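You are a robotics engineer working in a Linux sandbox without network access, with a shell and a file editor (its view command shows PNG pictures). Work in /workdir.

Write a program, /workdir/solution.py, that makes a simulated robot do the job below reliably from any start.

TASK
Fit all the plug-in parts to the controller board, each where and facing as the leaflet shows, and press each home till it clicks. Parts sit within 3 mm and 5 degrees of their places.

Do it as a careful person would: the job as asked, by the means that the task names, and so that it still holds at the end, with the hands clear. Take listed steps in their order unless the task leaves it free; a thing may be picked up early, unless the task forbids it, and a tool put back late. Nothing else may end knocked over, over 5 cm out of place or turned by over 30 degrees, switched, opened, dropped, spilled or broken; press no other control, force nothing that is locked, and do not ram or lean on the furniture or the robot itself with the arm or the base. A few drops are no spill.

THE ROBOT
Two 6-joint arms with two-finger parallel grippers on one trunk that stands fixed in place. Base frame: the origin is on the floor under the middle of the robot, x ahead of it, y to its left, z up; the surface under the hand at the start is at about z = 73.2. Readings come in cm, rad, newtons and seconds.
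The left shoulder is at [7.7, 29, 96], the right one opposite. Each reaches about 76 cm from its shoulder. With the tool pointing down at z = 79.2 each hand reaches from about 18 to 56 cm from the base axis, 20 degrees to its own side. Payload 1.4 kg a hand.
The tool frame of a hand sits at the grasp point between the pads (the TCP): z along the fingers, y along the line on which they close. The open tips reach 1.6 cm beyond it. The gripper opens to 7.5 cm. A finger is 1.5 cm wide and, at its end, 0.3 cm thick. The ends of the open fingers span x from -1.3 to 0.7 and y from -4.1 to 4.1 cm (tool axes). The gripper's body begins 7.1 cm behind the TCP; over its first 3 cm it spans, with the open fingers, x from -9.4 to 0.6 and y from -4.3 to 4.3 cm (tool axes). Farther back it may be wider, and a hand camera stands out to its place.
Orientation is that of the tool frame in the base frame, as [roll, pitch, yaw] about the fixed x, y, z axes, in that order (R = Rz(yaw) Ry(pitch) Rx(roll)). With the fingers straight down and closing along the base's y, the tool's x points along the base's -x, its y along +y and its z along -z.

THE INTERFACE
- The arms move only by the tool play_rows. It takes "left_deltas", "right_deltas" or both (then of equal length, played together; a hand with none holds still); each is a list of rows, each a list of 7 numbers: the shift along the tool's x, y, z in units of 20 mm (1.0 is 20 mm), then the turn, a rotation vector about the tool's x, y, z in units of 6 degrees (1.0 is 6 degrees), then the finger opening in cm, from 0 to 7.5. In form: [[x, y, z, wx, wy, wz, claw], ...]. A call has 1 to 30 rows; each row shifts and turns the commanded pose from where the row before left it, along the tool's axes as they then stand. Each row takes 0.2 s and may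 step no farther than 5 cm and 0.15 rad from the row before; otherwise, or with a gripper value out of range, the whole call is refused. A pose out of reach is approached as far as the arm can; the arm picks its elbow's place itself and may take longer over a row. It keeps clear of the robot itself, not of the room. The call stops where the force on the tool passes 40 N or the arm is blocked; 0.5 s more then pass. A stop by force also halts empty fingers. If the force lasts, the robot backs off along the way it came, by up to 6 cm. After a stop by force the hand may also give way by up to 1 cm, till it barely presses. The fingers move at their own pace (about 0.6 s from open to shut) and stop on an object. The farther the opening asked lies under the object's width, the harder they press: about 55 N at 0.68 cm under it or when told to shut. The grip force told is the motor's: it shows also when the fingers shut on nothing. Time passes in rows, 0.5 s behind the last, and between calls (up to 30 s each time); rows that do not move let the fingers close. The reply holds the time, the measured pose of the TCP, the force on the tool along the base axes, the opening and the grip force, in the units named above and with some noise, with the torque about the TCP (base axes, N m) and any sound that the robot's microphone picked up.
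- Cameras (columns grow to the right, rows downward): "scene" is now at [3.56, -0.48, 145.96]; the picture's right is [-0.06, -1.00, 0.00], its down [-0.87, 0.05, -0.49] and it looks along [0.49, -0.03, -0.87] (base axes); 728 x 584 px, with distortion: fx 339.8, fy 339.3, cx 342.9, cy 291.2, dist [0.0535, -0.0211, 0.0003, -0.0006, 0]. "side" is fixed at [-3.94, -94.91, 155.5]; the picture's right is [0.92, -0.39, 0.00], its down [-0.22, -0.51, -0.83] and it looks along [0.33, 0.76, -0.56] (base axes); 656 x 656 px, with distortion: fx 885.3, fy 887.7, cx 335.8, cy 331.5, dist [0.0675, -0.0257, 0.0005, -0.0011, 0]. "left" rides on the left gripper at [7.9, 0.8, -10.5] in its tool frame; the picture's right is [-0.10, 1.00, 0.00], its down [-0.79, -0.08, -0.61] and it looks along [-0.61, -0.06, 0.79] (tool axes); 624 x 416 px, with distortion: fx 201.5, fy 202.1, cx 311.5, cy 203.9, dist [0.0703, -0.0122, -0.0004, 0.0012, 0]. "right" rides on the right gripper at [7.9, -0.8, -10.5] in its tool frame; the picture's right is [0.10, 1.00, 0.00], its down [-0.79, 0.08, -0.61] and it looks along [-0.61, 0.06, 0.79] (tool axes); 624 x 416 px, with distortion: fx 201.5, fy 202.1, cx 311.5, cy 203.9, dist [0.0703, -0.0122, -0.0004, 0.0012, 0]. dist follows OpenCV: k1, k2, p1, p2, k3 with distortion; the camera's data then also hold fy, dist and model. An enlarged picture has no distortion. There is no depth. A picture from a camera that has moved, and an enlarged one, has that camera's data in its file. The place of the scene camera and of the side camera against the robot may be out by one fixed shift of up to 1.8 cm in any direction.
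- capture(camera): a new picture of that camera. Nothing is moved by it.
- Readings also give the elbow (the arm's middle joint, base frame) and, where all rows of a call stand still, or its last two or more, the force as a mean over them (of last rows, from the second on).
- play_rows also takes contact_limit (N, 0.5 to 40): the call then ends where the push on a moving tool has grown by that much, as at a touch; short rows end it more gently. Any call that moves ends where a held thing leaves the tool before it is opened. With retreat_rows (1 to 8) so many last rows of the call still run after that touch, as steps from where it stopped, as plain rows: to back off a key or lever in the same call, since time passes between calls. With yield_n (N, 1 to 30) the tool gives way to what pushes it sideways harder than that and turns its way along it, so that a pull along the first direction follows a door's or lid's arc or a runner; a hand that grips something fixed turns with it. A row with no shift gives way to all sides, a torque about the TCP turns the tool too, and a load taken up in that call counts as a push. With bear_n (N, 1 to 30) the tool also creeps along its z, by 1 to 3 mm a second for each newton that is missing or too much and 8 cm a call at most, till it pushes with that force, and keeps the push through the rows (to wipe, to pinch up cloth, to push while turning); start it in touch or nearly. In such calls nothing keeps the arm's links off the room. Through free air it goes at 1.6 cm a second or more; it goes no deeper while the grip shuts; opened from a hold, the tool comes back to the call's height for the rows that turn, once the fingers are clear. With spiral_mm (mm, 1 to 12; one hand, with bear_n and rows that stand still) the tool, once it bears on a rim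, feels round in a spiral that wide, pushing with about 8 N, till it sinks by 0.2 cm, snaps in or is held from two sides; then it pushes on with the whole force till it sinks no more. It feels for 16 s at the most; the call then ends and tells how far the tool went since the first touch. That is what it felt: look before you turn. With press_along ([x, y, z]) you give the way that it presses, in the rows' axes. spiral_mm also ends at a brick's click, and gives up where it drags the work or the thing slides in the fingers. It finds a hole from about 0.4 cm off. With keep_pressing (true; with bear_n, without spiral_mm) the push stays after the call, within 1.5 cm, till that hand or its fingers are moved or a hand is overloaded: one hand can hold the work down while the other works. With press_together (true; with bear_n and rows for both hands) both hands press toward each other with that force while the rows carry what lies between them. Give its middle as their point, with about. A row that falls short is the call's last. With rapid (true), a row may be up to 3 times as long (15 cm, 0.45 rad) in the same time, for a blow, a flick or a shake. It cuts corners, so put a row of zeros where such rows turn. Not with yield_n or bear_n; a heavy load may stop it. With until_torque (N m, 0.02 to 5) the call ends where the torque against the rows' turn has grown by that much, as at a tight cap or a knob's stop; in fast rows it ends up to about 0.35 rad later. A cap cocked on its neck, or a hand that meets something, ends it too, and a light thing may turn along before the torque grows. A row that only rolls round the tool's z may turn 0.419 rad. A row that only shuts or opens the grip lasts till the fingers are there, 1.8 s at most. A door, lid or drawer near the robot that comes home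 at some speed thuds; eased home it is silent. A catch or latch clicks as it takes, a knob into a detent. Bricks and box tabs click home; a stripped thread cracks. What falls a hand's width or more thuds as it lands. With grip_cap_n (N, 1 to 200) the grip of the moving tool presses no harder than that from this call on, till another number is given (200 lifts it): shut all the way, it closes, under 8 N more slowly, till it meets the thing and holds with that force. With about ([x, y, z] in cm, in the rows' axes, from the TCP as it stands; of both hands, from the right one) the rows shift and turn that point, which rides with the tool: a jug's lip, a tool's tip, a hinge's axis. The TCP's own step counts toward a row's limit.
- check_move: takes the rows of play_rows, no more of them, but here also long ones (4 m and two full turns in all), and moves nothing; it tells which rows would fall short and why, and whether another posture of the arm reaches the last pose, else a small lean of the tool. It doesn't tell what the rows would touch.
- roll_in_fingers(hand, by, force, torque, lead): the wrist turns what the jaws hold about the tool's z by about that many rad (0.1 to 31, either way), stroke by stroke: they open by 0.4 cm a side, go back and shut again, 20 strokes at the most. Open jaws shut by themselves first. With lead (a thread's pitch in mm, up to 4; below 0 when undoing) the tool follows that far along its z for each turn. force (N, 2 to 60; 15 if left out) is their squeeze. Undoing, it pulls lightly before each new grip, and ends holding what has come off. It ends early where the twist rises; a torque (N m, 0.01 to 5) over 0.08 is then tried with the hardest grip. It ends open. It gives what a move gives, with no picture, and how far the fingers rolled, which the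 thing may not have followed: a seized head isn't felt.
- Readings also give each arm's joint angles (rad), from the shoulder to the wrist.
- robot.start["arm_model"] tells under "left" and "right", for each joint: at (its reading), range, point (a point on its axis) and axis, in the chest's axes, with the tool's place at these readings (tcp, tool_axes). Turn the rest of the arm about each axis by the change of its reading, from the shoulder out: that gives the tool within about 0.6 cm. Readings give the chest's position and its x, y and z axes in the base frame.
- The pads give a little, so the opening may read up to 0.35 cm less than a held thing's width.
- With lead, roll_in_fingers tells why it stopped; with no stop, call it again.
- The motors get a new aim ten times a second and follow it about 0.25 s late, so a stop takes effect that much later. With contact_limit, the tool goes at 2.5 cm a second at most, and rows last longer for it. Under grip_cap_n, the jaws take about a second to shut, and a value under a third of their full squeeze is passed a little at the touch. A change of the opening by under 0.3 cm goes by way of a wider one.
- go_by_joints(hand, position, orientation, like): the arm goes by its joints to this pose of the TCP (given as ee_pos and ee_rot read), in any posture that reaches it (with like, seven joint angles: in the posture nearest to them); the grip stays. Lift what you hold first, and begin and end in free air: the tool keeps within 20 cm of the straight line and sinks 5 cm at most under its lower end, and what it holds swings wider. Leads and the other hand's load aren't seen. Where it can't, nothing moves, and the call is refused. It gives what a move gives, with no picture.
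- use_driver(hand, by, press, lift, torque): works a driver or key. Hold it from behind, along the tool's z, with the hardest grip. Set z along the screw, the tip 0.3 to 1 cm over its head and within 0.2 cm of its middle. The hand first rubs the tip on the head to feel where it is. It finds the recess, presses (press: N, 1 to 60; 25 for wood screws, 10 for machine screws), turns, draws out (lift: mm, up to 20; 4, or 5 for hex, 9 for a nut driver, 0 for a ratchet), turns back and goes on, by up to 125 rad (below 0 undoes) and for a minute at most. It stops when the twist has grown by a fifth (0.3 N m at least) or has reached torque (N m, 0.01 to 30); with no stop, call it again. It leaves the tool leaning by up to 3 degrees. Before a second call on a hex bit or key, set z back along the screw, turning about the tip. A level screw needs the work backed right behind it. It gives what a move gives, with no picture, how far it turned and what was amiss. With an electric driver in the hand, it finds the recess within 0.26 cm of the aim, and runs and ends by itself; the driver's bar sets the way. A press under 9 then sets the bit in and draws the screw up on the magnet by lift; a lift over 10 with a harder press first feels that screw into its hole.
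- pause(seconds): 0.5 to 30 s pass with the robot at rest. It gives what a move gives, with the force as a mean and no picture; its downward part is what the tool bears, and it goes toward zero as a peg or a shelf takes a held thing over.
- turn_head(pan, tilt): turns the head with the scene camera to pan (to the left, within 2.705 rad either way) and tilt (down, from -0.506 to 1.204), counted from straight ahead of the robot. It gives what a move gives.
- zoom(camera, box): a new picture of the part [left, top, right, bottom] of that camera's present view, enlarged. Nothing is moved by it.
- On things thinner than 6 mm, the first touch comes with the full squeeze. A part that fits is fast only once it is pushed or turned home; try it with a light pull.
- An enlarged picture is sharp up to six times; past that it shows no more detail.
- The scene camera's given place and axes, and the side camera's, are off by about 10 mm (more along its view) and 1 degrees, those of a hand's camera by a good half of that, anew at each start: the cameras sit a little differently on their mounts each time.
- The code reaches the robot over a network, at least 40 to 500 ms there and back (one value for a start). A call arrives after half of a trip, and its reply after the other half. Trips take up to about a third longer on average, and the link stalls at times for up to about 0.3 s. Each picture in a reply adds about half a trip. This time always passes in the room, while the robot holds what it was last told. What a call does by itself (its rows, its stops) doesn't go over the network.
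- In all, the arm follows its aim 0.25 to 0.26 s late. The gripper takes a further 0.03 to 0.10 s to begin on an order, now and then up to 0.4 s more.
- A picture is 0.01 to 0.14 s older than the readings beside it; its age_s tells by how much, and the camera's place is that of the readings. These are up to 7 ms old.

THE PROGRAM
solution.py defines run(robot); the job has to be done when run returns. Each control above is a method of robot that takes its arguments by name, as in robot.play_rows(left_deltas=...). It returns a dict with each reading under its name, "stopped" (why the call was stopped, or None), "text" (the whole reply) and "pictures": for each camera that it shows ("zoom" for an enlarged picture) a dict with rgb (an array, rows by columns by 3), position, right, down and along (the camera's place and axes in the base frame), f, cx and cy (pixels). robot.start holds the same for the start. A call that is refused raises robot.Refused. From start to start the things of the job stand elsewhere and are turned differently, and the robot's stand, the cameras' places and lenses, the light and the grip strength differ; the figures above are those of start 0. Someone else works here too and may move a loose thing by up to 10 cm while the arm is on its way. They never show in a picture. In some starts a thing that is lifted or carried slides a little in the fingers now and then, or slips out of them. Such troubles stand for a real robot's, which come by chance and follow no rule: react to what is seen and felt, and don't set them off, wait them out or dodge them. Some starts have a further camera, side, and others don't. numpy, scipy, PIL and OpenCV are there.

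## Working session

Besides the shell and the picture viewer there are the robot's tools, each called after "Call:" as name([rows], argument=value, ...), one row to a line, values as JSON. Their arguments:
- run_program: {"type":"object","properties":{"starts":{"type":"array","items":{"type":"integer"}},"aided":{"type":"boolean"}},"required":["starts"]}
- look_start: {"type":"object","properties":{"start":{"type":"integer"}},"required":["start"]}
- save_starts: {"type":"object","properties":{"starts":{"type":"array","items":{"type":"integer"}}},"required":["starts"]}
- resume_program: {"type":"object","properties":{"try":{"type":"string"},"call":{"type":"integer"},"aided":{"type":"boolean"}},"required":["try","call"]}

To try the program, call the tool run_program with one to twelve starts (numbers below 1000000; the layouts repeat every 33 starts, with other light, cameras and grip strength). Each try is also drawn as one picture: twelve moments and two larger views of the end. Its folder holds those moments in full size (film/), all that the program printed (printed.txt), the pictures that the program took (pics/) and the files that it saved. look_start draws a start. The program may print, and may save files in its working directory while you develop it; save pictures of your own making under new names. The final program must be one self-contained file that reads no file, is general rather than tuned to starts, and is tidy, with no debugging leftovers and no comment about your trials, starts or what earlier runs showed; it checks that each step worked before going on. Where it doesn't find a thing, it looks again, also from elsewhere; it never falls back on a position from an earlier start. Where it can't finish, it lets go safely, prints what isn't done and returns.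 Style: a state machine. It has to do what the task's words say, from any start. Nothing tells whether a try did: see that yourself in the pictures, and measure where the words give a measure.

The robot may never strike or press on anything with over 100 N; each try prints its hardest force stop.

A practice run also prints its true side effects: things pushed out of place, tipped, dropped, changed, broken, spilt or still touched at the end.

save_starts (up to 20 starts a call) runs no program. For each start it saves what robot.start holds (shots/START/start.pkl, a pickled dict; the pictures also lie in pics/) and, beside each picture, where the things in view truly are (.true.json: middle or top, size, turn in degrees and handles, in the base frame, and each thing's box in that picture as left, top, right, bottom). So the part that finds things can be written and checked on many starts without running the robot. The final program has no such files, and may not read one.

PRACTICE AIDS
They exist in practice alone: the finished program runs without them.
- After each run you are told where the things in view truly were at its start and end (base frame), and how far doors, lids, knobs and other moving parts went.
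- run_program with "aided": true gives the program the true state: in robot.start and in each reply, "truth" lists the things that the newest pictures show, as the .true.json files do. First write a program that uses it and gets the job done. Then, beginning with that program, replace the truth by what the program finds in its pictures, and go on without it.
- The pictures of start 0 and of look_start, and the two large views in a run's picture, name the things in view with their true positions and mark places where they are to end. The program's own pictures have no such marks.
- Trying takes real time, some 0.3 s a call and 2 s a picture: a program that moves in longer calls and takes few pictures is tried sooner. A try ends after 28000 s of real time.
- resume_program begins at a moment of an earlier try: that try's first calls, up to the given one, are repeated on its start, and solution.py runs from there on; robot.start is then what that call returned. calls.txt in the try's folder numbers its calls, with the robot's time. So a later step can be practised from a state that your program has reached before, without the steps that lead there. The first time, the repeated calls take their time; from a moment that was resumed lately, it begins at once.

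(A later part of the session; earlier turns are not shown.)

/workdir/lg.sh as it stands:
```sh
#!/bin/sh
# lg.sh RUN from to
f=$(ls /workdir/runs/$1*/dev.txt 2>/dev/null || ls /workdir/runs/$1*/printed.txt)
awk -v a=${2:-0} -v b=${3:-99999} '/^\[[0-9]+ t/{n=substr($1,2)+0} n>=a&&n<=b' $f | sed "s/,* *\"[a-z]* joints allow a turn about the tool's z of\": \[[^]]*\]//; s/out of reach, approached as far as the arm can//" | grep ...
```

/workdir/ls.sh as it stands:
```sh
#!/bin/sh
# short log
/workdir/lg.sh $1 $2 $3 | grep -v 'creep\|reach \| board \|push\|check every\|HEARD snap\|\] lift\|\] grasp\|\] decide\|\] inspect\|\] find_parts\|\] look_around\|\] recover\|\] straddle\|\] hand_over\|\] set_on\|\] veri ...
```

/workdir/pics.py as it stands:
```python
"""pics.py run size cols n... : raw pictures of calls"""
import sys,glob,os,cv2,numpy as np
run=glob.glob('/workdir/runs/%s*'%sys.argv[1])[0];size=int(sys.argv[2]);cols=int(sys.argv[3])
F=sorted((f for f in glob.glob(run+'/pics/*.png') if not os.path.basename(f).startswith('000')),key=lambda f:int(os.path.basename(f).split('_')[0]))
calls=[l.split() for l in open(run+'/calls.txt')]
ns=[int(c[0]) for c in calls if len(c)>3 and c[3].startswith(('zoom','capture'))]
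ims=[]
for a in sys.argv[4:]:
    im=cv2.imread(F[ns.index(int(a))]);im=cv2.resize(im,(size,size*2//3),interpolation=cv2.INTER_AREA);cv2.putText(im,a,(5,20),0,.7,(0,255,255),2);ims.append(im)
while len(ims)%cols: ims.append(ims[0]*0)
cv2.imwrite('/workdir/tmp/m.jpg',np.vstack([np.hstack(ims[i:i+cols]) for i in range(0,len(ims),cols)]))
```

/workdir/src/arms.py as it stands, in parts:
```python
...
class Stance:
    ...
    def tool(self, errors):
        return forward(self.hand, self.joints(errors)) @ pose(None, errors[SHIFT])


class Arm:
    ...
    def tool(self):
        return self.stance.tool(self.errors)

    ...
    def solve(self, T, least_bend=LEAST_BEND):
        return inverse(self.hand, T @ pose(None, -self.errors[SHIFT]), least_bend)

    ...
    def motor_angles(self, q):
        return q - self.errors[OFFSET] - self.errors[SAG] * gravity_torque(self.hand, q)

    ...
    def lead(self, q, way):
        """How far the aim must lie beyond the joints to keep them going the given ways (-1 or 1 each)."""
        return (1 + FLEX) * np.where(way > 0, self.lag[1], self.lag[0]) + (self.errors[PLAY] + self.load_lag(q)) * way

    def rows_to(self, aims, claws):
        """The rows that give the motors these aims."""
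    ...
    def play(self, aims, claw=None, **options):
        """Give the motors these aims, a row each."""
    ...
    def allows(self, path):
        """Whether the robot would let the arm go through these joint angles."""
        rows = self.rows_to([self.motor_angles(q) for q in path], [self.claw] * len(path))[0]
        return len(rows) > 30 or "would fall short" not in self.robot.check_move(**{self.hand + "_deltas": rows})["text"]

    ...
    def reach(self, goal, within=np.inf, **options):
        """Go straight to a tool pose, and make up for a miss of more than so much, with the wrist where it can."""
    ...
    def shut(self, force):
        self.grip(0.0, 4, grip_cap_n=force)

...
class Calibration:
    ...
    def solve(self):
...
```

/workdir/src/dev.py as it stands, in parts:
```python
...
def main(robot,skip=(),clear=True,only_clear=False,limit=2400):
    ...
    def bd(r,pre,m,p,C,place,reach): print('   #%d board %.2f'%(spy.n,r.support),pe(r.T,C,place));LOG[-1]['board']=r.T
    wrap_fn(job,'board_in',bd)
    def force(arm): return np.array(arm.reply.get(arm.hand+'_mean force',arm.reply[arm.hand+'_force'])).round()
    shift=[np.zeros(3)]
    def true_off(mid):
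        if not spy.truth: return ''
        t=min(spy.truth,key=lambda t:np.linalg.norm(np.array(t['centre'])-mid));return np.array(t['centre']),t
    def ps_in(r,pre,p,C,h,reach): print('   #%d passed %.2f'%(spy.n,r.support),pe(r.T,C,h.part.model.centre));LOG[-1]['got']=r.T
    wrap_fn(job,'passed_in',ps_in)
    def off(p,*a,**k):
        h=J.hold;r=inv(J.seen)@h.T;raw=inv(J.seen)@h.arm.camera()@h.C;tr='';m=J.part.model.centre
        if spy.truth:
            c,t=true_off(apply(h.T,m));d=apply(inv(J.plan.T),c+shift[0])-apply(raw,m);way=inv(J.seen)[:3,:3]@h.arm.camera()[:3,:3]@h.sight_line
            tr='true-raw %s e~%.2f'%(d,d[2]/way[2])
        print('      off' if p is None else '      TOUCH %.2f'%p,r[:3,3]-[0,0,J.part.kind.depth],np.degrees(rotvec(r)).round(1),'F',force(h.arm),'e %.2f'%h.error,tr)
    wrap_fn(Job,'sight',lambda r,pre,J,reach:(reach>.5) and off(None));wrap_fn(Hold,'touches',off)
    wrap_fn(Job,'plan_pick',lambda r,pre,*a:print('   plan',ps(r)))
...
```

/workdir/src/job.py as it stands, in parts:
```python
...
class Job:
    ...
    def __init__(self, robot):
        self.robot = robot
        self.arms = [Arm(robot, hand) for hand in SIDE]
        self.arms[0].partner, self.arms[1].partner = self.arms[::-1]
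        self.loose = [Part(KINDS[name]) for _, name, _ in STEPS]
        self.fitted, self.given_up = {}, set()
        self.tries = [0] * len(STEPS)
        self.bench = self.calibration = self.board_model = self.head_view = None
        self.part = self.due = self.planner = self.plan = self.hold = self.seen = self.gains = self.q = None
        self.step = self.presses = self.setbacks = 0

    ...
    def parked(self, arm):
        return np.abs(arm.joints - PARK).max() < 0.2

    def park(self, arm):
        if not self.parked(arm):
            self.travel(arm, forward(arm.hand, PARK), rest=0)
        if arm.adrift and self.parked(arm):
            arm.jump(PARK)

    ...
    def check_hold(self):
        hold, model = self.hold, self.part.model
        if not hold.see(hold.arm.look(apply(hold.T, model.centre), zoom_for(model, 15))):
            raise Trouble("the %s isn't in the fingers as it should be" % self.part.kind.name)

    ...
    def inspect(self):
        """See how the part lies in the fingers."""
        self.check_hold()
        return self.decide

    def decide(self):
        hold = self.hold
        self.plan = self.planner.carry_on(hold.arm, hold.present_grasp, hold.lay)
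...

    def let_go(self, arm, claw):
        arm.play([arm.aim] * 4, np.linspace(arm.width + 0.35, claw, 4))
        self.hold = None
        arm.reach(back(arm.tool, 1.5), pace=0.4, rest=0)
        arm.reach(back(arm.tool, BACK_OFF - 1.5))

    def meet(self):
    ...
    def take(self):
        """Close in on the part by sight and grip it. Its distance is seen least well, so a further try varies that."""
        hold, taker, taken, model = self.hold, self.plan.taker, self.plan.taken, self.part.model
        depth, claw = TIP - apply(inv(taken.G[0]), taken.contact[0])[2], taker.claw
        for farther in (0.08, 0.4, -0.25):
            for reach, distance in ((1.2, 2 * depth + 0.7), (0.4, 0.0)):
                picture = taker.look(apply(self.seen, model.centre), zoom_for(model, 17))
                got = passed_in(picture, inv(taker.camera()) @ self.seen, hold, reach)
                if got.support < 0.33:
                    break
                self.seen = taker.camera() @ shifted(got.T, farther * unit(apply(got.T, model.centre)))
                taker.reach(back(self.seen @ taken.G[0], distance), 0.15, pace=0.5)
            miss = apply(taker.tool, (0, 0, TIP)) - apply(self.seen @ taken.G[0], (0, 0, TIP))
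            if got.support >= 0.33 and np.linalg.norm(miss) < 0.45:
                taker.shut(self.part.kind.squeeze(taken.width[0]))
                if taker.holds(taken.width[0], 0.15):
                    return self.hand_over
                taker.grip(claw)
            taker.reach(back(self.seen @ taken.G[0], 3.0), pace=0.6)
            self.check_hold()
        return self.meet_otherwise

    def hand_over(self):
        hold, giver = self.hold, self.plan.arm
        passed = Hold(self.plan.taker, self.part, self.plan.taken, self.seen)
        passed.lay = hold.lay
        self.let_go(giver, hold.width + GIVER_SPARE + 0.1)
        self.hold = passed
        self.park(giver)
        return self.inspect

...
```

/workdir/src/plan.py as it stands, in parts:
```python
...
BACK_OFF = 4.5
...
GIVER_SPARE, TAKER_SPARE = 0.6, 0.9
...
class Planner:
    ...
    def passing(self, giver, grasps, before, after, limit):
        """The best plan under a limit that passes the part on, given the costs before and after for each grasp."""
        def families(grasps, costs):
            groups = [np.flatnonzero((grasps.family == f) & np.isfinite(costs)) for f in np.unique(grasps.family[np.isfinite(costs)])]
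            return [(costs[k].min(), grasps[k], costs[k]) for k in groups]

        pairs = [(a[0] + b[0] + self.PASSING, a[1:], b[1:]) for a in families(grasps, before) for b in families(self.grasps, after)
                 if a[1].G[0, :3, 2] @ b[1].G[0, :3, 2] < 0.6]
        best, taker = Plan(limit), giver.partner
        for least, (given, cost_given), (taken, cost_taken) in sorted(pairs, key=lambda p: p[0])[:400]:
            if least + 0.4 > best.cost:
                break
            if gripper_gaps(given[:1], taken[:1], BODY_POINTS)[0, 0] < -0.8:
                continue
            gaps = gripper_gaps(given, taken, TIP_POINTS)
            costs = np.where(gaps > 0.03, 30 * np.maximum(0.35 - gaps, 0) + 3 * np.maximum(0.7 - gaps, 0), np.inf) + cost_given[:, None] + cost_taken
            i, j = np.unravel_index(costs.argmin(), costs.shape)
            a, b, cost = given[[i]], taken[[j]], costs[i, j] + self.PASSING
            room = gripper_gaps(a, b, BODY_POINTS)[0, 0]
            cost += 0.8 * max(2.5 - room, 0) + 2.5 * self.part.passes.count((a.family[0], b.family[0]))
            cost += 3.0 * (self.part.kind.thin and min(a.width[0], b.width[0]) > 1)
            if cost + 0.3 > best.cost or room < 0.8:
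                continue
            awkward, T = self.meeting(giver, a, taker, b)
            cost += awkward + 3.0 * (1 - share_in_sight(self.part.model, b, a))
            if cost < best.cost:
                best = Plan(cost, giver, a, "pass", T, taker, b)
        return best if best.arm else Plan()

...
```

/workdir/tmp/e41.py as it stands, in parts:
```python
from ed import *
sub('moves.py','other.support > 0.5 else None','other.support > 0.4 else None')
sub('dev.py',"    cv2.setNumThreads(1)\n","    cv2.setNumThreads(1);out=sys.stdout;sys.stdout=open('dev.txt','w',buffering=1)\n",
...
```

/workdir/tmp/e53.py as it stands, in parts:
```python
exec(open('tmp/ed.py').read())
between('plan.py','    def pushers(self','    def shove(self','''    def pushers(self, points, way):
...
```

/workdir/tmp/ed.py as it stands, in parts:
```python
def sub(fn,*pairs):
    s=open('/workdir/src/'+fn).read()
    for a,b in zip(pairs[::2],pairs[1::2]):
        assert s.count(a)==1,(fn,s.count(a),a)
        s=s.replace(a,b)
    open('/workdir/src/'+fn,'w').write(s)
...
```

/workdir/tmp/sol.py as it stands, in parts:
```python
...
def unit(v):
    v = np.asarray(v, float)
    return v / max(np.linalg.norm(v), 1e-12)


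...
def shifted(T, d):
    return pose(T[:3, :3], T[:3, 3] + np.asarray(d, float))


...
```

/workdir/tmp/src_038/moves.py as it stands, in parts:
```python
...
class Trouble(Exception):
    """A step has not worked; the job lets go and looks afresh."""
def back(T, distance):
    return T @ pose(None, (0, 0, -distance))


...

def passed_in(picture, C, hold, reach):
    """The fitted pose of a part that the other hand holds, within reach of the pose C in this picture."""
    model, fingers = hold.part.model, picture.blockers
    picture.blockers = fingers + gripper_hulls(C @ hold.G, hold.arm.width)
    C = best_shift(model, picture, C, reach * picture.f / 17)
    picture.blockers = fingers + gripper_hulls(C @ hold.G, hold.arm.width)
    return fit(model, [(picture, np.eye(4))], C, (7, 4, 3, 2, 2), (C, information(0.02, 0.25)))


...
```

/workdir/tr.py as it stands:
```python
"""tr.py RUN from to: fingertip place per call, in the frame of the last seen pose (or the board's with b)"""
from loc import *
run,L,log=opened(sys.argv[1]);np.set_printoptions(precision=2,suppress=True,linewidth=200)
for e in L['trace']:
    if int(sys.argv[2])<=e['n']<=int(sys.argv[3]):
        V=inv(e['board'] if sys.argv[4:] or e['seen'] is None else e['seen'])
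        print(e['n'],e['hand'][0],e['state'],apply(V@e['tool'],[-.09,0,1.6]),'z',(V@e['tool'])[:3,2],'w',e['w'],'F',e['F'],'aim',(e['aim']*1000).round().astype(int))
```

```bash
cd /workdir; for s in 86 20 53; do echo == $s; ./ls.sh 041_start$s 29 75 | grep -v "extra\|score" | head -14; done
```

```text
== 86
[29 t65] approach red fuse
 plan -0.3 r d+135+ tip[0.81, -0.07, -0.79] shove [ 61. -20. 74.]
 #31 locate 1.84 [-1.6 0.6 -0.2] [ 0.12 -0.52 -0.33]
 plan -0.3 r d+150+ tip[1.7, -0.16, -0.47] shove [ 62. -21. 74.]
[31 t90] shove red fuse
[45 t115] approach red fuse
 plan 11.5 r x+60+ tip[0.0, -0.11, 0.54] pass > y+15- tip[0.03, 0.0, 1.54] gap 0.24 1.6 [32. -0. 86.]
 #47 locate 1.52 [ 1.5 0.3 -7.3] [ 0.12 -0.38 -0.18]
 plan 11.5 r x+60+ tip[0.0, -0.11, 0.54] pass > y+15- tip[0.03, 0.0, 1.54] gap 0.24 1.6 [32. -0. 86.]
[49 t127] nestle red fuse
 #55 near 0.83 dz -0.16
 tip [ 0.01 -0.06 0.6 ] slid [ 0.06 -0. -0.04]
 #57 shut 1.77 12.0
 #59 hold 0.87 w1.77 [-0.1 -0.1 0.2] [-0. 0.02 -0.04]
== 20
[33 t75] approach red fuse
 plan -0.3 r d+150+ tip[-1.71, 0.12, -0.47] shove [ 61. -21. 73.]
 #35 locate 1.71 [-0.6 1.5 -0.4] [ 0.24 -0.08 -0.09]
 plan -0.3 r d+150+ tip[-1.71, 0.16, -0.45] shove [ 61. -21. 73.]
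[35 t97] shove red fuse
[46 t118] approach red fuse
 plan 11.5 r x-60- tip[0.0, 0.11, 0.54] pass > y+15- tip[0.03, 0.0, 1.54] gap 0.24 1.6 [37. -0. 85.]
 #48 locate 1.64 [ 0.5 -0.4 -3.5] [ 0.15 -0.1 -0.13]
 plan 11.5 r x-60- tip[0.0, 0.11, 0.54] pass > y+15- tip[0.03, 0.0, 1.54] gap 0.24 1.6 [37. -0. 85.]
[50 t129] nestle red fuse
 #56 near 0.89 dz -0.09
 tip [-0.18 0.07 0.49] slid [-0.02 0. 0.01]
 #58 shut 1.79 14.2
 #60 hold 0.89 w1.79 [0.1 0.1 0.1] [-0. -0.01 0.04]
== 53
[33 t74] approach red fuse
 plan -0.3 r d+150+ tip[-1.7, 0.13, -0.48] shove [ 62. -21. 73.]
 #35 locate 1.78 [-0.4 1.3 0. ] [ 0.01 -0.31 -0.22]
 plan -0.3 r d+150+ tip[-1.7, 0.16, -0.47] shove [ 62. -21. 73.]
[35 t97] shove red fuse
[42 t112] approach red fuse
 plan 11.5 r x-60- tip[0.0, 0.11, 0.54] pass > y+15- tip[0.03, 0.0, 1.54] gap 0.24 1.6 [38. -0. 85.]
 #44 locate 1.58 [ 0.5 -0.6 -7. ] [ 0.23 -0.11 -0.27]
 plan 11.5 r x-60- tip[0.0, 0.11, 0.54] pass > y+15- tip[0.03, 0.0, 1.54] gap 0.24 1.6 [38. -0. 85.]
[46 t123] nestle red fuse
 #55 near 0.89 dz -0.20
 tip [-0.13 0.06 0.7 ] slid [ 0.03 -0. -0.02]
 #60 near 0.90 dz -0.22
 tip [-0.14 0.07 0.34] slid [ 0.02 -0. -0.01]
```

```bash
cd /workdir; ./lg.sh 041_start53 62 125 | grep -v "extra\|score" | head -50; python tr.py 041_start53 100 106 b
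```

```text
[71 t154 r125] grasp red fuse
   #72 shut 1.78 13.0
[72 t157 r127] lift red fuse
[73 t159 r128] inspect red fuse
   #74 hold 0.87 w1.75 [-0.4 -0.1  0.7] [-0.05  0.03 -0.05]
[74 t159 r129] decide red fuse
   next 9.6 r x-60- tip[0.02, 0.0, 0.48] pass > y+15- tip[0.03, 0.0, 1.54] gap 0.24 1.5 [38. -0. 85.]
[74 t159 r129] meet red fuse
   #76 hold 0.87 w1.75 [-0.2  0.2  0.1] [ 0.02 -0.   -0.04]
   #77 check left hand would fall short: row 23 (row 23: the arm would meet the other arm; short by 1.3 cm and 0.0 rad; no clear post
[77 t164 r133] meet_otherwise red fuse
[77 t164 r133] decide red fuse
   next 10.0 r x-60- tip[0.02, -0.02, 0.44] pass > y-15+ tip[-0.03, 0.0, 1.54] gap 0.23 1.5 [32. -0. 85.]
[77 t164 r133] meet red fuse
   #79 hold 0.87 w1.75 [-0. -0. -0.] [-0.02 -0.    0.03]
   #80 check left hand would fall short: row 22 (row 22: the arm would meet the other arm; short by 1.1 cm and 0.0 rad; no clear post
[80 t167 r137] meet_otherwise red fuse
[80 t167 r137] decide red fuse
   next 11.0 r x-60- tip[0.02, -0.0, 0.47] pass > y+0+ tip[-0.11, 0.0, 1.4] gap 0.19 1.9 [31. -0. 85.]
[80 t167 r137] meet red fuse
   #82 hold 0.87 w1.75 [0.1 0.4 0.1] [ 0. -0. -0.]
   #83 check every row is in reach
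[84 t177 r142] take red fuse
   #85 passed 0.63 [0.4 0.6 0.3] [ 0.21 -0.15 -0.05]
   reach 2 calls [ 0.01 -0.03  0.06]
   #88 passed 0.62 [ 0.3 -0.1  0.2] [-0.03 -0.08 -0.  ]
   #90 JUMP [ 0.  1.  1. -0. -0. -2.]
   reach 5 calls [-0.16 -0.06 -0.22]
[94 t189 r153] hand_over red fuse
   #96 JUMP [-1.  1.  1. -0. -1.  0.]
   #97 JUMP [-0.  1. -2.  2. -0. -2.]
   #98 JUMP [-0.  1. -1.  1. -0. -2.]
   #99 JUMP [ 0. -1.  1. -2.  0.  1.]
   #100 JUMP [-0. -1.  2. -3.  0.  2.]
[100 t197 r161] inspect red fuse
   #101 hold 0.43 w0.40 [-0.2 -0.  -0. ] [ 0.02 -0.01  0.01]
[101 t197 r162] decide red fuse
   next 0.9 l y+0+ tip[0.12, 0.0, 1.48] fit
[101 t197 r162] align red fuse
   #103 JUMP [-1. -1.  1.  0. -1. -0.]
   #104 JUMP [-0. -1.  3. -2.  1. -1.]
   #105 JUMP [ 1.  2. -4.  3.  0.  0.]
TROUBLE the hand doesn't get over the socket
[105 t206 r169] recover red fuse
   #112 JUMP [-39. -92.  53.   9.  16. -13.]
[117 t231 r186] look_around red fuse
100 r hand_over [  4.1  -10.02  10.43] z [-0.72 -0.3  -0.63] w 2.37 F [-2. -0.  0.] aim [ 0 -1  2 -3  0  2]
102 l align [  3.87 -10.09  10.96] z [ 0.04  0.28 -0.96] w 0.4 F [-0.  1.  1.] aim [-1 -1  1  0 -1  0]
103 l align [  3.94 -10.15  10.99] z [ 0.04  0.28 -0.96] w 0.4 F [ 0. -0. -0.] aim [-2 -3 -3  1  2  1]
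104 l align [-1.28 -2.79  7.74] z [-0.03  0.02 -1.  ] w 0.4 F [-3. 13.  4.] aim [ 0 -1  3 -2  1 -1]
105 l align [-1.33 -2.85  7.72] z [-0.03  0.03 -1.  ] w 0.4 F [-2. 12.  6.] aim [ 1  2 -4  3  0  0]
106 r recover [  5.94 -10.13   8.96] z [-0.66 -0.31 -0.68] w 3.05 F [-2. -7. -4.] aim [ 25  -7  -6 -60 -64   3]
```

```bash
cd /workdir; sed -n '/^\[84 t/,/^\[117 t/p' runs/041_start53/dev.txt | cut -c1-420 | grep -v "^\[" | head -40; python tr.py 041_start53 84 116 b; python pics.py 041_start53 400 3 85 88 101
```

```text
   #85 passed 0.63 [0.4 0.6 0.3] [ 0.21 -0.15 -0.05]
   reach 2 calls [ 0.01 -0.03  0.06]
   #88 passed 0.62 [ 0.3 -0.1  0.2] [-0.03 -0.08 -0.  ]
   #89 extra {'left hand out of reach, approached as far as the arm can': 'row 2 (row 2: the arm would meet the other arm; short by 0.3 cm and 0.0 rad)'}
   #90 JUMP [ 0.  1.  1. -0. -0. -2.]
   reach 5 calls [-0.16 -0.06 -0.22]
   #96 extra {'right hand out of reach, approached as far as the arm can': 'row 1 (row 1: the arm would meet the other arm; short by 2.5 cm and 0.07 rad)'}
   #96 JUMP [-1.  1.  1. -0. -1.  0.]
   #97 extra {'right hand out of reach, approached as far as the arm can': 'row 1 (row 1: the arm would meet the other arm; short by 2.5 cm and 0.052 rad)'}
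   #97 JUMP [-0.  1. -2.  2. -0. -2.]
   #98 extra {'right hand out of reach, approached as far as the arm can': 'row 1 (row 1: the arm would meet the other arm; short by 2.9 cm and 0.087 rad)'}
   #98 JUMP [-0.  1. -1.  1. -0. -2.]
   #99 extra {'right hand out of reach, approached as far as the arm can': 'row 1 (row 1: the arm would meet the other arm; short by 3.0 cm and 0.087 rad)'}
   #99 JUMP [ 0. -1.  1. -2.  0.  1.]
   #100 extra {'right hand out of reach, approached as far as the arm can': 'row 1 (row 1: the arm would meet the other arm; short by 3.0 cm and 0.087 rad)'}
   #100 JUMP [-0. -1.  2. -3.  0.  2.]
   #101 hold 0.43 w0.40 [-0.2 -0.  -0. ] [ 0.02 -0.01  0.01]
   next 0.9 l y+0+ tip[0.12, 0.0, 1.48] fit
   #102 extra {'left hand out of reach, approached as far as the arm can': 'row 1 (row 1: the arm would meet the other arm; short by 2.8 cm and 0.122 rad)'}
   #103 JUMP [-1. -1.  1.  0. -1. -0.]
   #104 extra {'left hand out of reach, approached as far as the arm can': 'row 17 (row 17: the arm would meet the other arm; short by 1.4 cm and 0.017 rad)'}
   #104 JUMP [-0. -1.  3. -2.  1. -1.]
   #105 extra {'left hand out of reach, approached as far as the arm can': 'row 1 (row 1: the arm would meet the other arm; short by 2.2 cm and 0.017 rad)'}
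   #105 JUMP [ 1.  2. -4.  3.  0.  0.]
TROUBLE the hand doesn't get over the socket
   #112 JUMP [-39. -92.  53.   9.  16. -13.]
84 l meet [  3.64 -11.88  15.61] z [ 0.05  0.25 -0.97] w 1.34 F [-2.  4. -1.] aim [  4  23 -27 -14  24 -15]
86 l take [  3.79 -10.74  12.36] z [ 0.05  0.25 -0.97] w 1.34 F [-1. -0.  3.] aim [-10  20  17 -23  15 -15]
87 l take [  3.7  -10.59  12.4 ] z [ 0.05  0.26 -0.96] w 1.34 F [-1. -0.  0.] aim [ -4  17   7 -10  26  -7]
89 l take [  3.54 -10.52  11.54] z [ 0.04  0.26 -0.96] w 1.33 F [-2. -0.  2.] aim [ 0  1  1  0  0 -2]
90 l take [  3.57 -10.54  11.58] z [ 0.05  0.26 -0.96] w 1.34 F [-1.  1. -0.] aim [ 0 -1 -3  0  2 -2]
91 l take [  3.69 -10.52  11.53] z [ 0.05  0.26 -0.96] w 1.33 F [-2.  2.  3.] aim [ -1  33  -1 -35  28  -3]
92 l take [  3.76 -10.47  11.35] z [ 0.05  0.26 -0.96] w 1.33 F [-3.  3.  3.] aim [ -1  32  -2 -29  33  -3]
93 l take [  3.77 -10.46  11.36] z [ 0.05  0.27 -0.96] w 1.33 F [-1.  3.  3.] aim [ -2  35  -4 -25  34  -3]
94 l take [  4.07 -10.3   11.31] z [ 0.05  0.27 -0.96] w 0.4 F [-3.  3.  3.] aim [ -3  30   0 -15  31  -1]
95 r hand_over [ 3.91 -9.98 10.32] z [-0.72 -0.29 -0.63] w 2.37 F [-1. -0. -0.] aim [ -4  13 -10  17 -21   4]
96 r hand_over [  4.07 -10.09  10.37] z [-0.71 -0.3  -0.63] w 2.37 F [-3.  1.  0.] aim [-1  1  1  0 -1  0]
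97 r hand_over [  4.09 -10.07  10.39] z [-0.72 -0.3  -0.63] w 2.37 F [-3.  1.  0.] aim [ 0  1 -2  2  0 -2]
98 r hand_over [  4.09 -10.05  10.4 ] z [-0.72 -0.3  -0.63] w 2.37 F [-3.  1. -0.] aim [ 0  1 -1  1  0 -2]
99 r hand_over [  4.1  -10.03  10.41] z [-0.72 -0.3  -0.63] w 2.37 F [-3.  0.  0.] aim [ 0 -1  1 -2  0  1]
100 r hand_over [  4.1  -10.02  10.43] z [-0.72 -0.3  -0.63] w 2.37 F [-2. -0.  0.] aim [ 0 -1  2 -3  0  2]
102 l align [  3.87 -10.09  10.96] z [ 0.04  0.28 -0.96] w 0.4 F [-0.  1.  1.] aim [-1 -1  1  0 -1  0]
103 l align [  3.94 -10.15  10.99] z [ 0.04  0.28 -0.96] w 0.4 F [ 0. -0. -0.] aim [-2 -3 -3  1  2  1]
104 l align [-1.28 -2.79  7.74] z [-0.03  0.02 -1.  ] w 0.4 F [-3. 13.  4.] aim [ 0 -1  3 -2  1 -1]
105 l align [-1.33 -2.85  7.72] z [-0.03  0.03 -1.  ] w 0.4 F [-2. 12.  6.] aim [ 1  2 -4  3  0  0]
106 r recover [  5.94 -10.13   8.96] z [-0.66 -0.31 -0.68] w 3.05 F [-2. -7. -4.] aim [ 25  -7  -6 -60 -64   3]
107 r recover [ 9.08 -9.6  10.15] z [-0.63 -0.33 -0.7 ] w 3.08 F [-2. -1. -6.] aim [ -3 -53 -22  -6 -14  -6]
108 r recover [ 52.89 -16.31  25.14] z [ 0.16  0.18 -0.97] w 3.13 F [-1.  1. -2.] aim [  1 -40  -9  18  32 -29]
109 r recover [ 52.31 -17.14  25.1 ] z [ 0.14  0.14 -0.98] w 3.13 F [ 2. -1.  1.] aim [ -8  -4  14  25   3 -12]
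110 l recover [ 0.86 -3.85  7.94] z [-0.01  0.01 -1.  ] w 0.4 F [ 0. -1. -2.] aim [-36 -80 -28  73  25 -16]
111 l recover [  4.58 -15.74  -0.23] z [ 0.03 -0.03 -1.  ] w 0.4 F [ 4. -4. -1.] aim [-39 -92  53   9  16 -13]
112 l recover [  4.35 -15.47  -0.09] z [ 0.02 -0.02 -1.  ] w 0.4 F [ 0. -1. -1.] aim [ 1 -5 -4 -2 -2  2]
113 l recover [  1.97 -14.19   1.26] z [-0.   -0.01 -1.  ] w 0.4 F [ 2. -3. -2.] aim [ -9 -37  14  17  24 -14]
114 l recover [  1.88 -14.21  -0.19] z [-0.01 -0.01 -1.  ] w 0.4 F [-2. -0.  9.] aim [ -4  40  19 -50  22  -7]
115 l recover [  1.94 -14.32  -0.09] z [-0.01 -0.01 -1.  ] w 2.52 F [0. 0. 0.] aim [ -5  41  21 -55  25  -8]
116 l recover [  2.27 -13.81   1.53] z [ 0. -0. -1.] w 2.52 F [-0. -1. -2.] aim [  0 -36 -10  22   9  -5]
```

View /workdir/tmp/m.jpg

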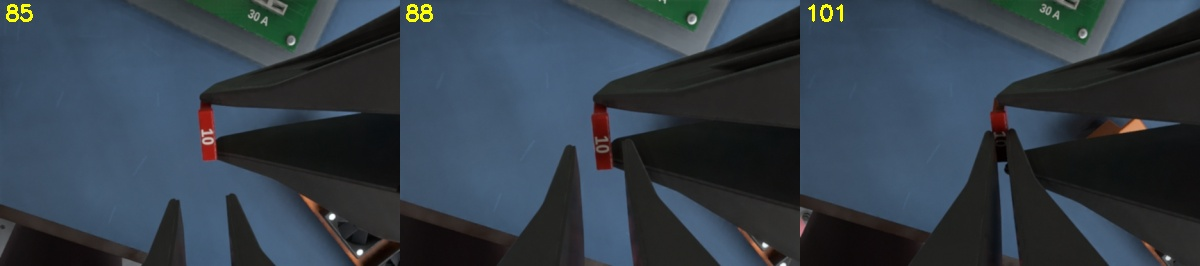

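```bash
cd /workdir; for f in runs/03[3-7]*/dev.txt; do a=$(grep -c "extra.*meet the other arm" $f); b=$(grep -c "check.*meet the other arm" $f); c=$(grep -c "\] hand_over" $f); [ $a -gt 0 -o $b -gt 0 ] && echo $f moves $a checks $b handovers $c; done; cat runs/03[3-7]*/dev.txt | grep -c "\] hand_over"; grep -h "extra.*out of reach" runs/03[67]*/dev.txt | sed 's/.*row [0-9]* (row [0-9]*: //; s/;.*//' | sort | uniq -c; grep -h -B4 "check.*meet the other arm" runs/03[3-7]*/dev.txt | grep "next" | sed 's/.*gap//' | awk '{print $2}' | sort -n | tr '\n' ' '; echo; cat runs/03[67]*/dev.txt | grep "next.*pass" | sed 's/.*gap//' | awk '{print $2}' | sort -n | uniq -c | tr '\n' ' '
```

```text
runs/035_start47/dev.txt moves 2 checks 0 handovers 8
runs/036_start80/dev.txt moves 14 checks 0 handovers 9
runs/037_start76/dev.txt moves 2 checks 2 handovers 5
155
     16 the arm would meet the other arm
      6 the arm would meet the robot's body
1.2 1.3 
      2 1.2       1 1.3       3 1.5       2 1.6       1 1.7       2 1.9       1 2.0       1 2.1       3 2.2       1 2.3       2 2.4       2 2.6       3 2.7       2 2.8       2 2.9       5 3.0      11 3.1      13 3.2       6 3.3       7 3.4       2 3.5       2 3.6       6 3.7       6 3.8      11 3.9       7 4.0       5 4.1       2 4.2       2 4.3       2 4.4       2 4.5       1 4.6       1 4.7 
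```

```bash
cd /workdir; for r in 035_start47 036_start80 037_start76; do echo == $r; grep -B7 "extra.*meet the other arm" runs/$r/dev.txt | grep "^\[\|next\|meet the other\|TROUBLE" | cut -c1-200 | sed 's/out of reach, approached as far as the arm can//' | head -32; done
```

```text
== 035_start47
[793 t1510 r2226] take green fuse
[799 t1516 r2235] hand_over green fuse
   #801 extra {'right hand ': 'row 1 (row 1: the arm would meet the other arm; short by 1.2 cm and 0.035 rad)'}
   #802 extra {'right hand ': 'row 1 (row 1: the arm would meet the other arm; short by 2.6 cm and 0.052 rad)'}
== 036_start80
[975 t1371 r1425] take red fuse
[980 t1376 r1431] hand_over red fuse
   #982 extra {'right hand ': 'row 1 (row 1: the arm would meet the other arm; short by 3.5 cm and 0.07 rad)'}
   #983 extra {'right hand ': 'row 1 (row 1: the arm would meet the other arm; short by 3.3 cm and 0.035 rad)'}
[1299 t1739 r1720] take green fuse
[1308 t1748 r1729] hand_over green fuse
   #1310 extra {'right hand ': 'row 2 (row 2: the arm would meet the other arm; short by 0.8 cm and 0.0 rad)'}
   #1311 extra {'right hand ': 'row 1 (row 1: the arm would meet the other arm; short by 2.6 cm and 0.052 rad)'}
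   #1312 extra {'right hand ': 'row 1 (row 1: the arm would meet the other arm; short by 2.1 cm and 0.07 rad)'}
   #1313 extra {'right hand ': 'row 1 (row 1: the arm would meet the other arm; short by 3.0 cm and 0.087 rad)'}
   #1314 extra {'right hand ': 'row 1 (row 1: the arm would meet the other arm; short by 3.0 cm and 0.087 rad)'}
[1314 t1754 r1734] inspect green fuse
[1315 t1754 r1735] decide green fuse
   next 1.1 l y-15+ tip[-0.0, -0.02, 1.53] fit
[1315 t1754 r1735] align green fuse
   #1316 extra {'left hand ': 'row 1 (row 1: the arm would meet the other arm; short by 0.9 cm and 0.122 rad)'}
   #1317 extra {'left hand ': 'row 1 (row 1: the arm would meet the other arm; short by 1.1 cm and 0.122 rad)'}
   #1318 extra {'left hand ': 'row 1 (row 1: the arm would meet the other arm; short by 1.1 cm and 0.122 rad)'}
TROUBLE the hand doesn't get over the socket
[1318 t1757 r1738] recover green fuse
   #1320 extra {'right hand ': 'row 1 (row 1: the arm would meet the other arm; short by 2.8 cm and 0.052 rad)'}
   #1321 extra {'right hand ': 'row 1 (row 1: the arm would meet the other arm; short by 3.4 cm and 0.105 rad)'}
   #1322 extra {'right hand ': 'row 1 (row 1: the arm would meet the other arm; short by 3.3 cm and 0.105 rad)'}
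   #1323 extra {'right hand ': 'row 1 (row 1: the arm would meet the other arm; short by 2.6 cm and 0.087 rad)'}
== 037_start76
[463 t783 r824] take red fuse
[468 t788 r831] hand_over red fuse
   #470 extra {'right hand ': 'row 1 (row 1: the arm would meet the other arm; short by 2.6 cm and 0.052 rad)'}
   #471 extra {'right hand ': 'row 1 (row 1: the arm would meet the other arm; short by 2.9 cm and 0.052 rad)'}
```

```bash
cd /workdir; cat > tmp/e54.py <<'EOF'
exec(open('tmp/ed.py').read())
sub('arms.py','''        rows = self.rows_to([self.motor_angles(q) for q in path], [self.claw] * len(path))[0]
''','''        aims = [self.motor_angles(q) + self.lead(q, np.sign(q - last)) for last, q in zip([self.joints] + path, path)]
        rows = self.rows_to(aims, [self.claw] * len(path))[0]
''')
sub('moves.py','''def passed_in(picture''','''def way_apart(giver, taker):
    """A direction in which the robot lets the giver's opened fingers draw off from the taker's; None if there is none."""
    across = giver.tool[:3, 1]
    for share in (0, 0.6, 1.2):
        way = share * taker.tool[:3, 2] - giver.tool[:3, 2]
        way = unit(way - across * (across @ way))
        if giver.allows([giver.solve(shifted(giver.tool, distance * way)) for distance in (0.5, 1.5, 3.0, BACK_OFF)]):
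            return way
    return None


def passed_in(picture''')
sub('job.py','''    def let_go(self, arm, claw):
        arm.play([arm.aim] * 4, np.linspace(arm.width + 0.35, claw, 4))
        self.hold = None
        arm.reach(back(arm.tool, 1.5), pace=0.4, rest=0)
        arm.reach(back(arm.tool, BACK_OFF - 1.5))
''','''    def let_go(self, arm, claw, way=None):
        way = -arm.tool[:3, 2] if way is None else way
        arm.play([arm.aim] * 4, np.linspace(arm.width + 0.35, claw, 4))
        self.hold = None
        arm.reach(shifted(arm.tool, 1.5 * way), pace=0.4, rest=0)
        arm.reach(shifted(arm.tool, (BACK_OFF - 1.5) * way))
''','''            if got.support >= 0.33 and np.linalg.norm(miss) < 0.45:
                taker.shut(''','''            self.way = way_apart(hold.arm, taker)
            if got.support >= 0.33 and np.linalg.norm(miss) < 0.45 and self.way is not None:
                taker.shut(''','''            self.check_hold()
        return self.meet_otherwise
''','''            self.check_hold()
            if self.way is None:
                break
        return self.meet_otherwise
''','''        self.let_go(giver, hold.width + GIVER_SPARE + 0.1)
        self.hold = passed
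        self.park(giver)
''','''        self.let_go(giver, hold.width + GIVER_SPARE + 0.1, self.way)
        self.hold = passed
        self.park(giver)
        if not self.parked(giver):
            raise Trouble("the hands don't get apart")
''','self.gains = self.q = None','self.gains = self.q = self.way = None')
sub('plan.py','cost += 0.8 * max(2.5 - room, 0) +','cost += 1.2 * max(2.7 - room, 0) +')
EOF
python tmp/e54.py; sed -i "s/    wrap_fn(job,'passed_in',ps_in)/    wrap_fn(job,'passed_in',ps_in);wrap_fn(job,'way_apart',lambda r,pre,g,t:(r is None or r@g.tool[:3,2]>-.99) and print('   APART',None if r is None else r@g.tool[:3,:3]))/" src/dev.py; ./mkdev.sh "limit=2800"; python build.py tmp/sol.py; cat src/finder.py | sed -n 185,290p
```

```text
        """Fit the edges from the pose T on; firm keeps its tilt."""
        picture, V = self.picture, inv(self.camera)
        blockers, picture.blockers = picture.blockers, picture.blockers + [
            (thing.model, V @ thing.T) for thing in self.known
            if np.linalg.norm(thing.middle - T[:3, 3]) < thing.model.radius + self.model.radius + 2]
        tilt, first = 0.03 if firm else 0.2, max(2.5, 1.8 * self.seen.step)
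        got = fit(self.model, [(picture, self.camera)], T, (first, 0.7 * first, 2.5, 2, 2),
                  (T, information((tilt, tilt, 0.5), (2, 2, 0.15 if firm else 0.4))), max(2.5, self.seen.step))
        picture.blockers = blockers
        return Sighting(got.T, self.rate(got.T, 0)[0], got.support * min(1.0, got.count / 40))

    def best(self, keep=5):
        """The best sightings, the best one first."""
        tries = []
        for k, rest in enumerate(self.kind.rests):
            floors = [z for z, _ in self.floors] + [z - SUNK for z, soft in self.floors if soft and k == 0]
            for floor in floors:
                for yaw in np.arange(0, math.pi * (1 if self.kind.reversible and abs(rest[2, 2]) > 0.9 else 2), math.pi / 9):
                    tries.append((*self.rate(self.lying(rz(yaw) @ rest, floor), self.play), floor))
        tries.sort(key=lambda t: -t[0])
        chosen = []
        for _, T, floor in tries:
            if len(chosen) < keep and all(angle_between(T, c[1]) > 0.6 or abs(floor - c[2]) > 0.5 for c in chosen):
                chosen.append((*self.rate(T, 2), floor))
        found = [self.polish(T, True) for _, T, _ in chosen]
        if max(s.edges for s in found) < 0.7:
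            for sighting in (self.polish(self.climb(*c), False) for c in chosen):
                sighting.score -= 0.06
                found.append(sighting)
        return sorted(found, key=lambda s: -s.score)


class Sweep:
    """The search for several parts all over a picture."""

    SURE, DOUBTFUL = 1.08, 0.6

    def __init__(self, picture, camera, bench, known, distance):
        self.picture, self.camera, self.bench, self.distance = picture, camera, bench, distance
        self.known, self.tried = bench.things + known, []
        step = max(2, round(0.15 * picture.f / distance))
        self.seen = Evidence(picture, camera, np.zeros(2), picture.size, step, self.known, distance)
        rays = self.seen.rays @ camera[:3, :3].T
        P = camera[:3, 3] + rays * (bench.table - camera[2, 3]) / np.minimum(rays[..., 2:], -1e-3)
        x, y, _ = np.moveaxis(apply(inv(bench.board.T), P), 2, 0)
        self.allowed = (np.abs(x) < 52) & (y > -23) & (P[..., 0] < 78)

    def claim(self, thing):
        self.known.append(thing)
        C = inv(self.camera) @ thing.T
        near = within(self.picture, thing.model, C, self.seen.uv)
        self.allowed[near] &= ~np.isfinite(thing.model.depths(C, self.seen.rays[near]))

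    def confirm(self, part):
        """Whether a part is still seen in its pose."""
        V, distance = inv(self.camera), np.linalg.norm(part.middle - self.camera[:3, 3])
        search = Search(part.kind, self.picture, self.camera, self.picture.project(apply(V, part.middle)), self.bench, self.known)
        start = self.camera @ best_shift(part.model, self.picture, V @ part.T, 0.6 * self.picture.f / distance, 3.0)
        sighting = search.polish(start, True)
        if sighting.score < 0.95 or angle_between(sighting.T, part.T) > 0.2:
            return False
        self.claim(part)
        return True

    def pixels(self, kind, thorough):
        """Where to search for a kind of part; for a drab one in the foams first."""
        plain = [{m: 1.0} for m in kind.shares if m != BLACK]
        tries = [(shares, self.allowed, 4) for shares in plain] if thorough else [(kind.shares, self.allowed, 3)]
        if kind.drab and not thorough:
            tries.insert(0, (plain[0], self.allowed & self.seen.foam, 1))
        for shares, allowed, count in tries:
            for pixel in spots(self.seen, kind, shares, self.distance, allowed, count):
                if not any(k is kind and np.linalg.norm(p - pixel) < 4 * self.seen.step for k, p in self.tried):
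                    self.tried.append((kind, pixel))
                    yield pixel

    def sightings(self, part, thorough):
        for pixel in self.pixels(part.kind, thorough):
            sighting = Search(part.kind, self.picture, self.camera, pixel, self.bench, self.known).best(4)[0]
            middle = apply(sighting.T, part.model.centre)
            if sighting.T[2, 2] > 0.95:
                sighting.score += 0.2 if self.bench.in_foam(middle) else 0.06
            if len(part.missed_from(middle)) < part.patience:
                yield sighting

    def find(self, parts):
        """Set the poses of the parts that are seen; gives those that are not."""
        missing, doubtful = sorted(parts, key=lambda part: (part.kind.drab, -part.model.radius)), []
        for thorough in (False, True):
            for part in list(missing):
                for sighting in self.sightings(part, thorough):
                    if sighting.score > self.SURE + 0.2 * part.kind.drab:
                        part.T, part.score = sighting.T, sighting.score
                        self.claim(part)
                        missing.remove(part)
                        break
                    doubtful.append((sighting, part.kind))
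        for sighting, kind in sorted(doubtful, key=lambda d: -d[0].score):
            part, middle = next((p for p in missing if p.kind is kind), None), apply(sighting.T, kind.model.centre)
            taken = any(np.linalg.norm(thing.middle - middle) < 1.5 for thing in self.known if isinstance(thing, Part))
            if part is not None and sighting.score > self.DOUBTFUL and not taken:
                part.T, part.score = sighting.T, sighting.score
                self.claim(part)
                missing.remove(part)
        return missing
```

```bash
cd /workdir; rm -rf tmp/src_042; cp -r src tmp/src_042; df -h /workdir | tail -1; pgrep -f "sleep 60" | head -2
```

```text
/dev/vda        252G  6.6G   75G   9% /
12443
13637
```

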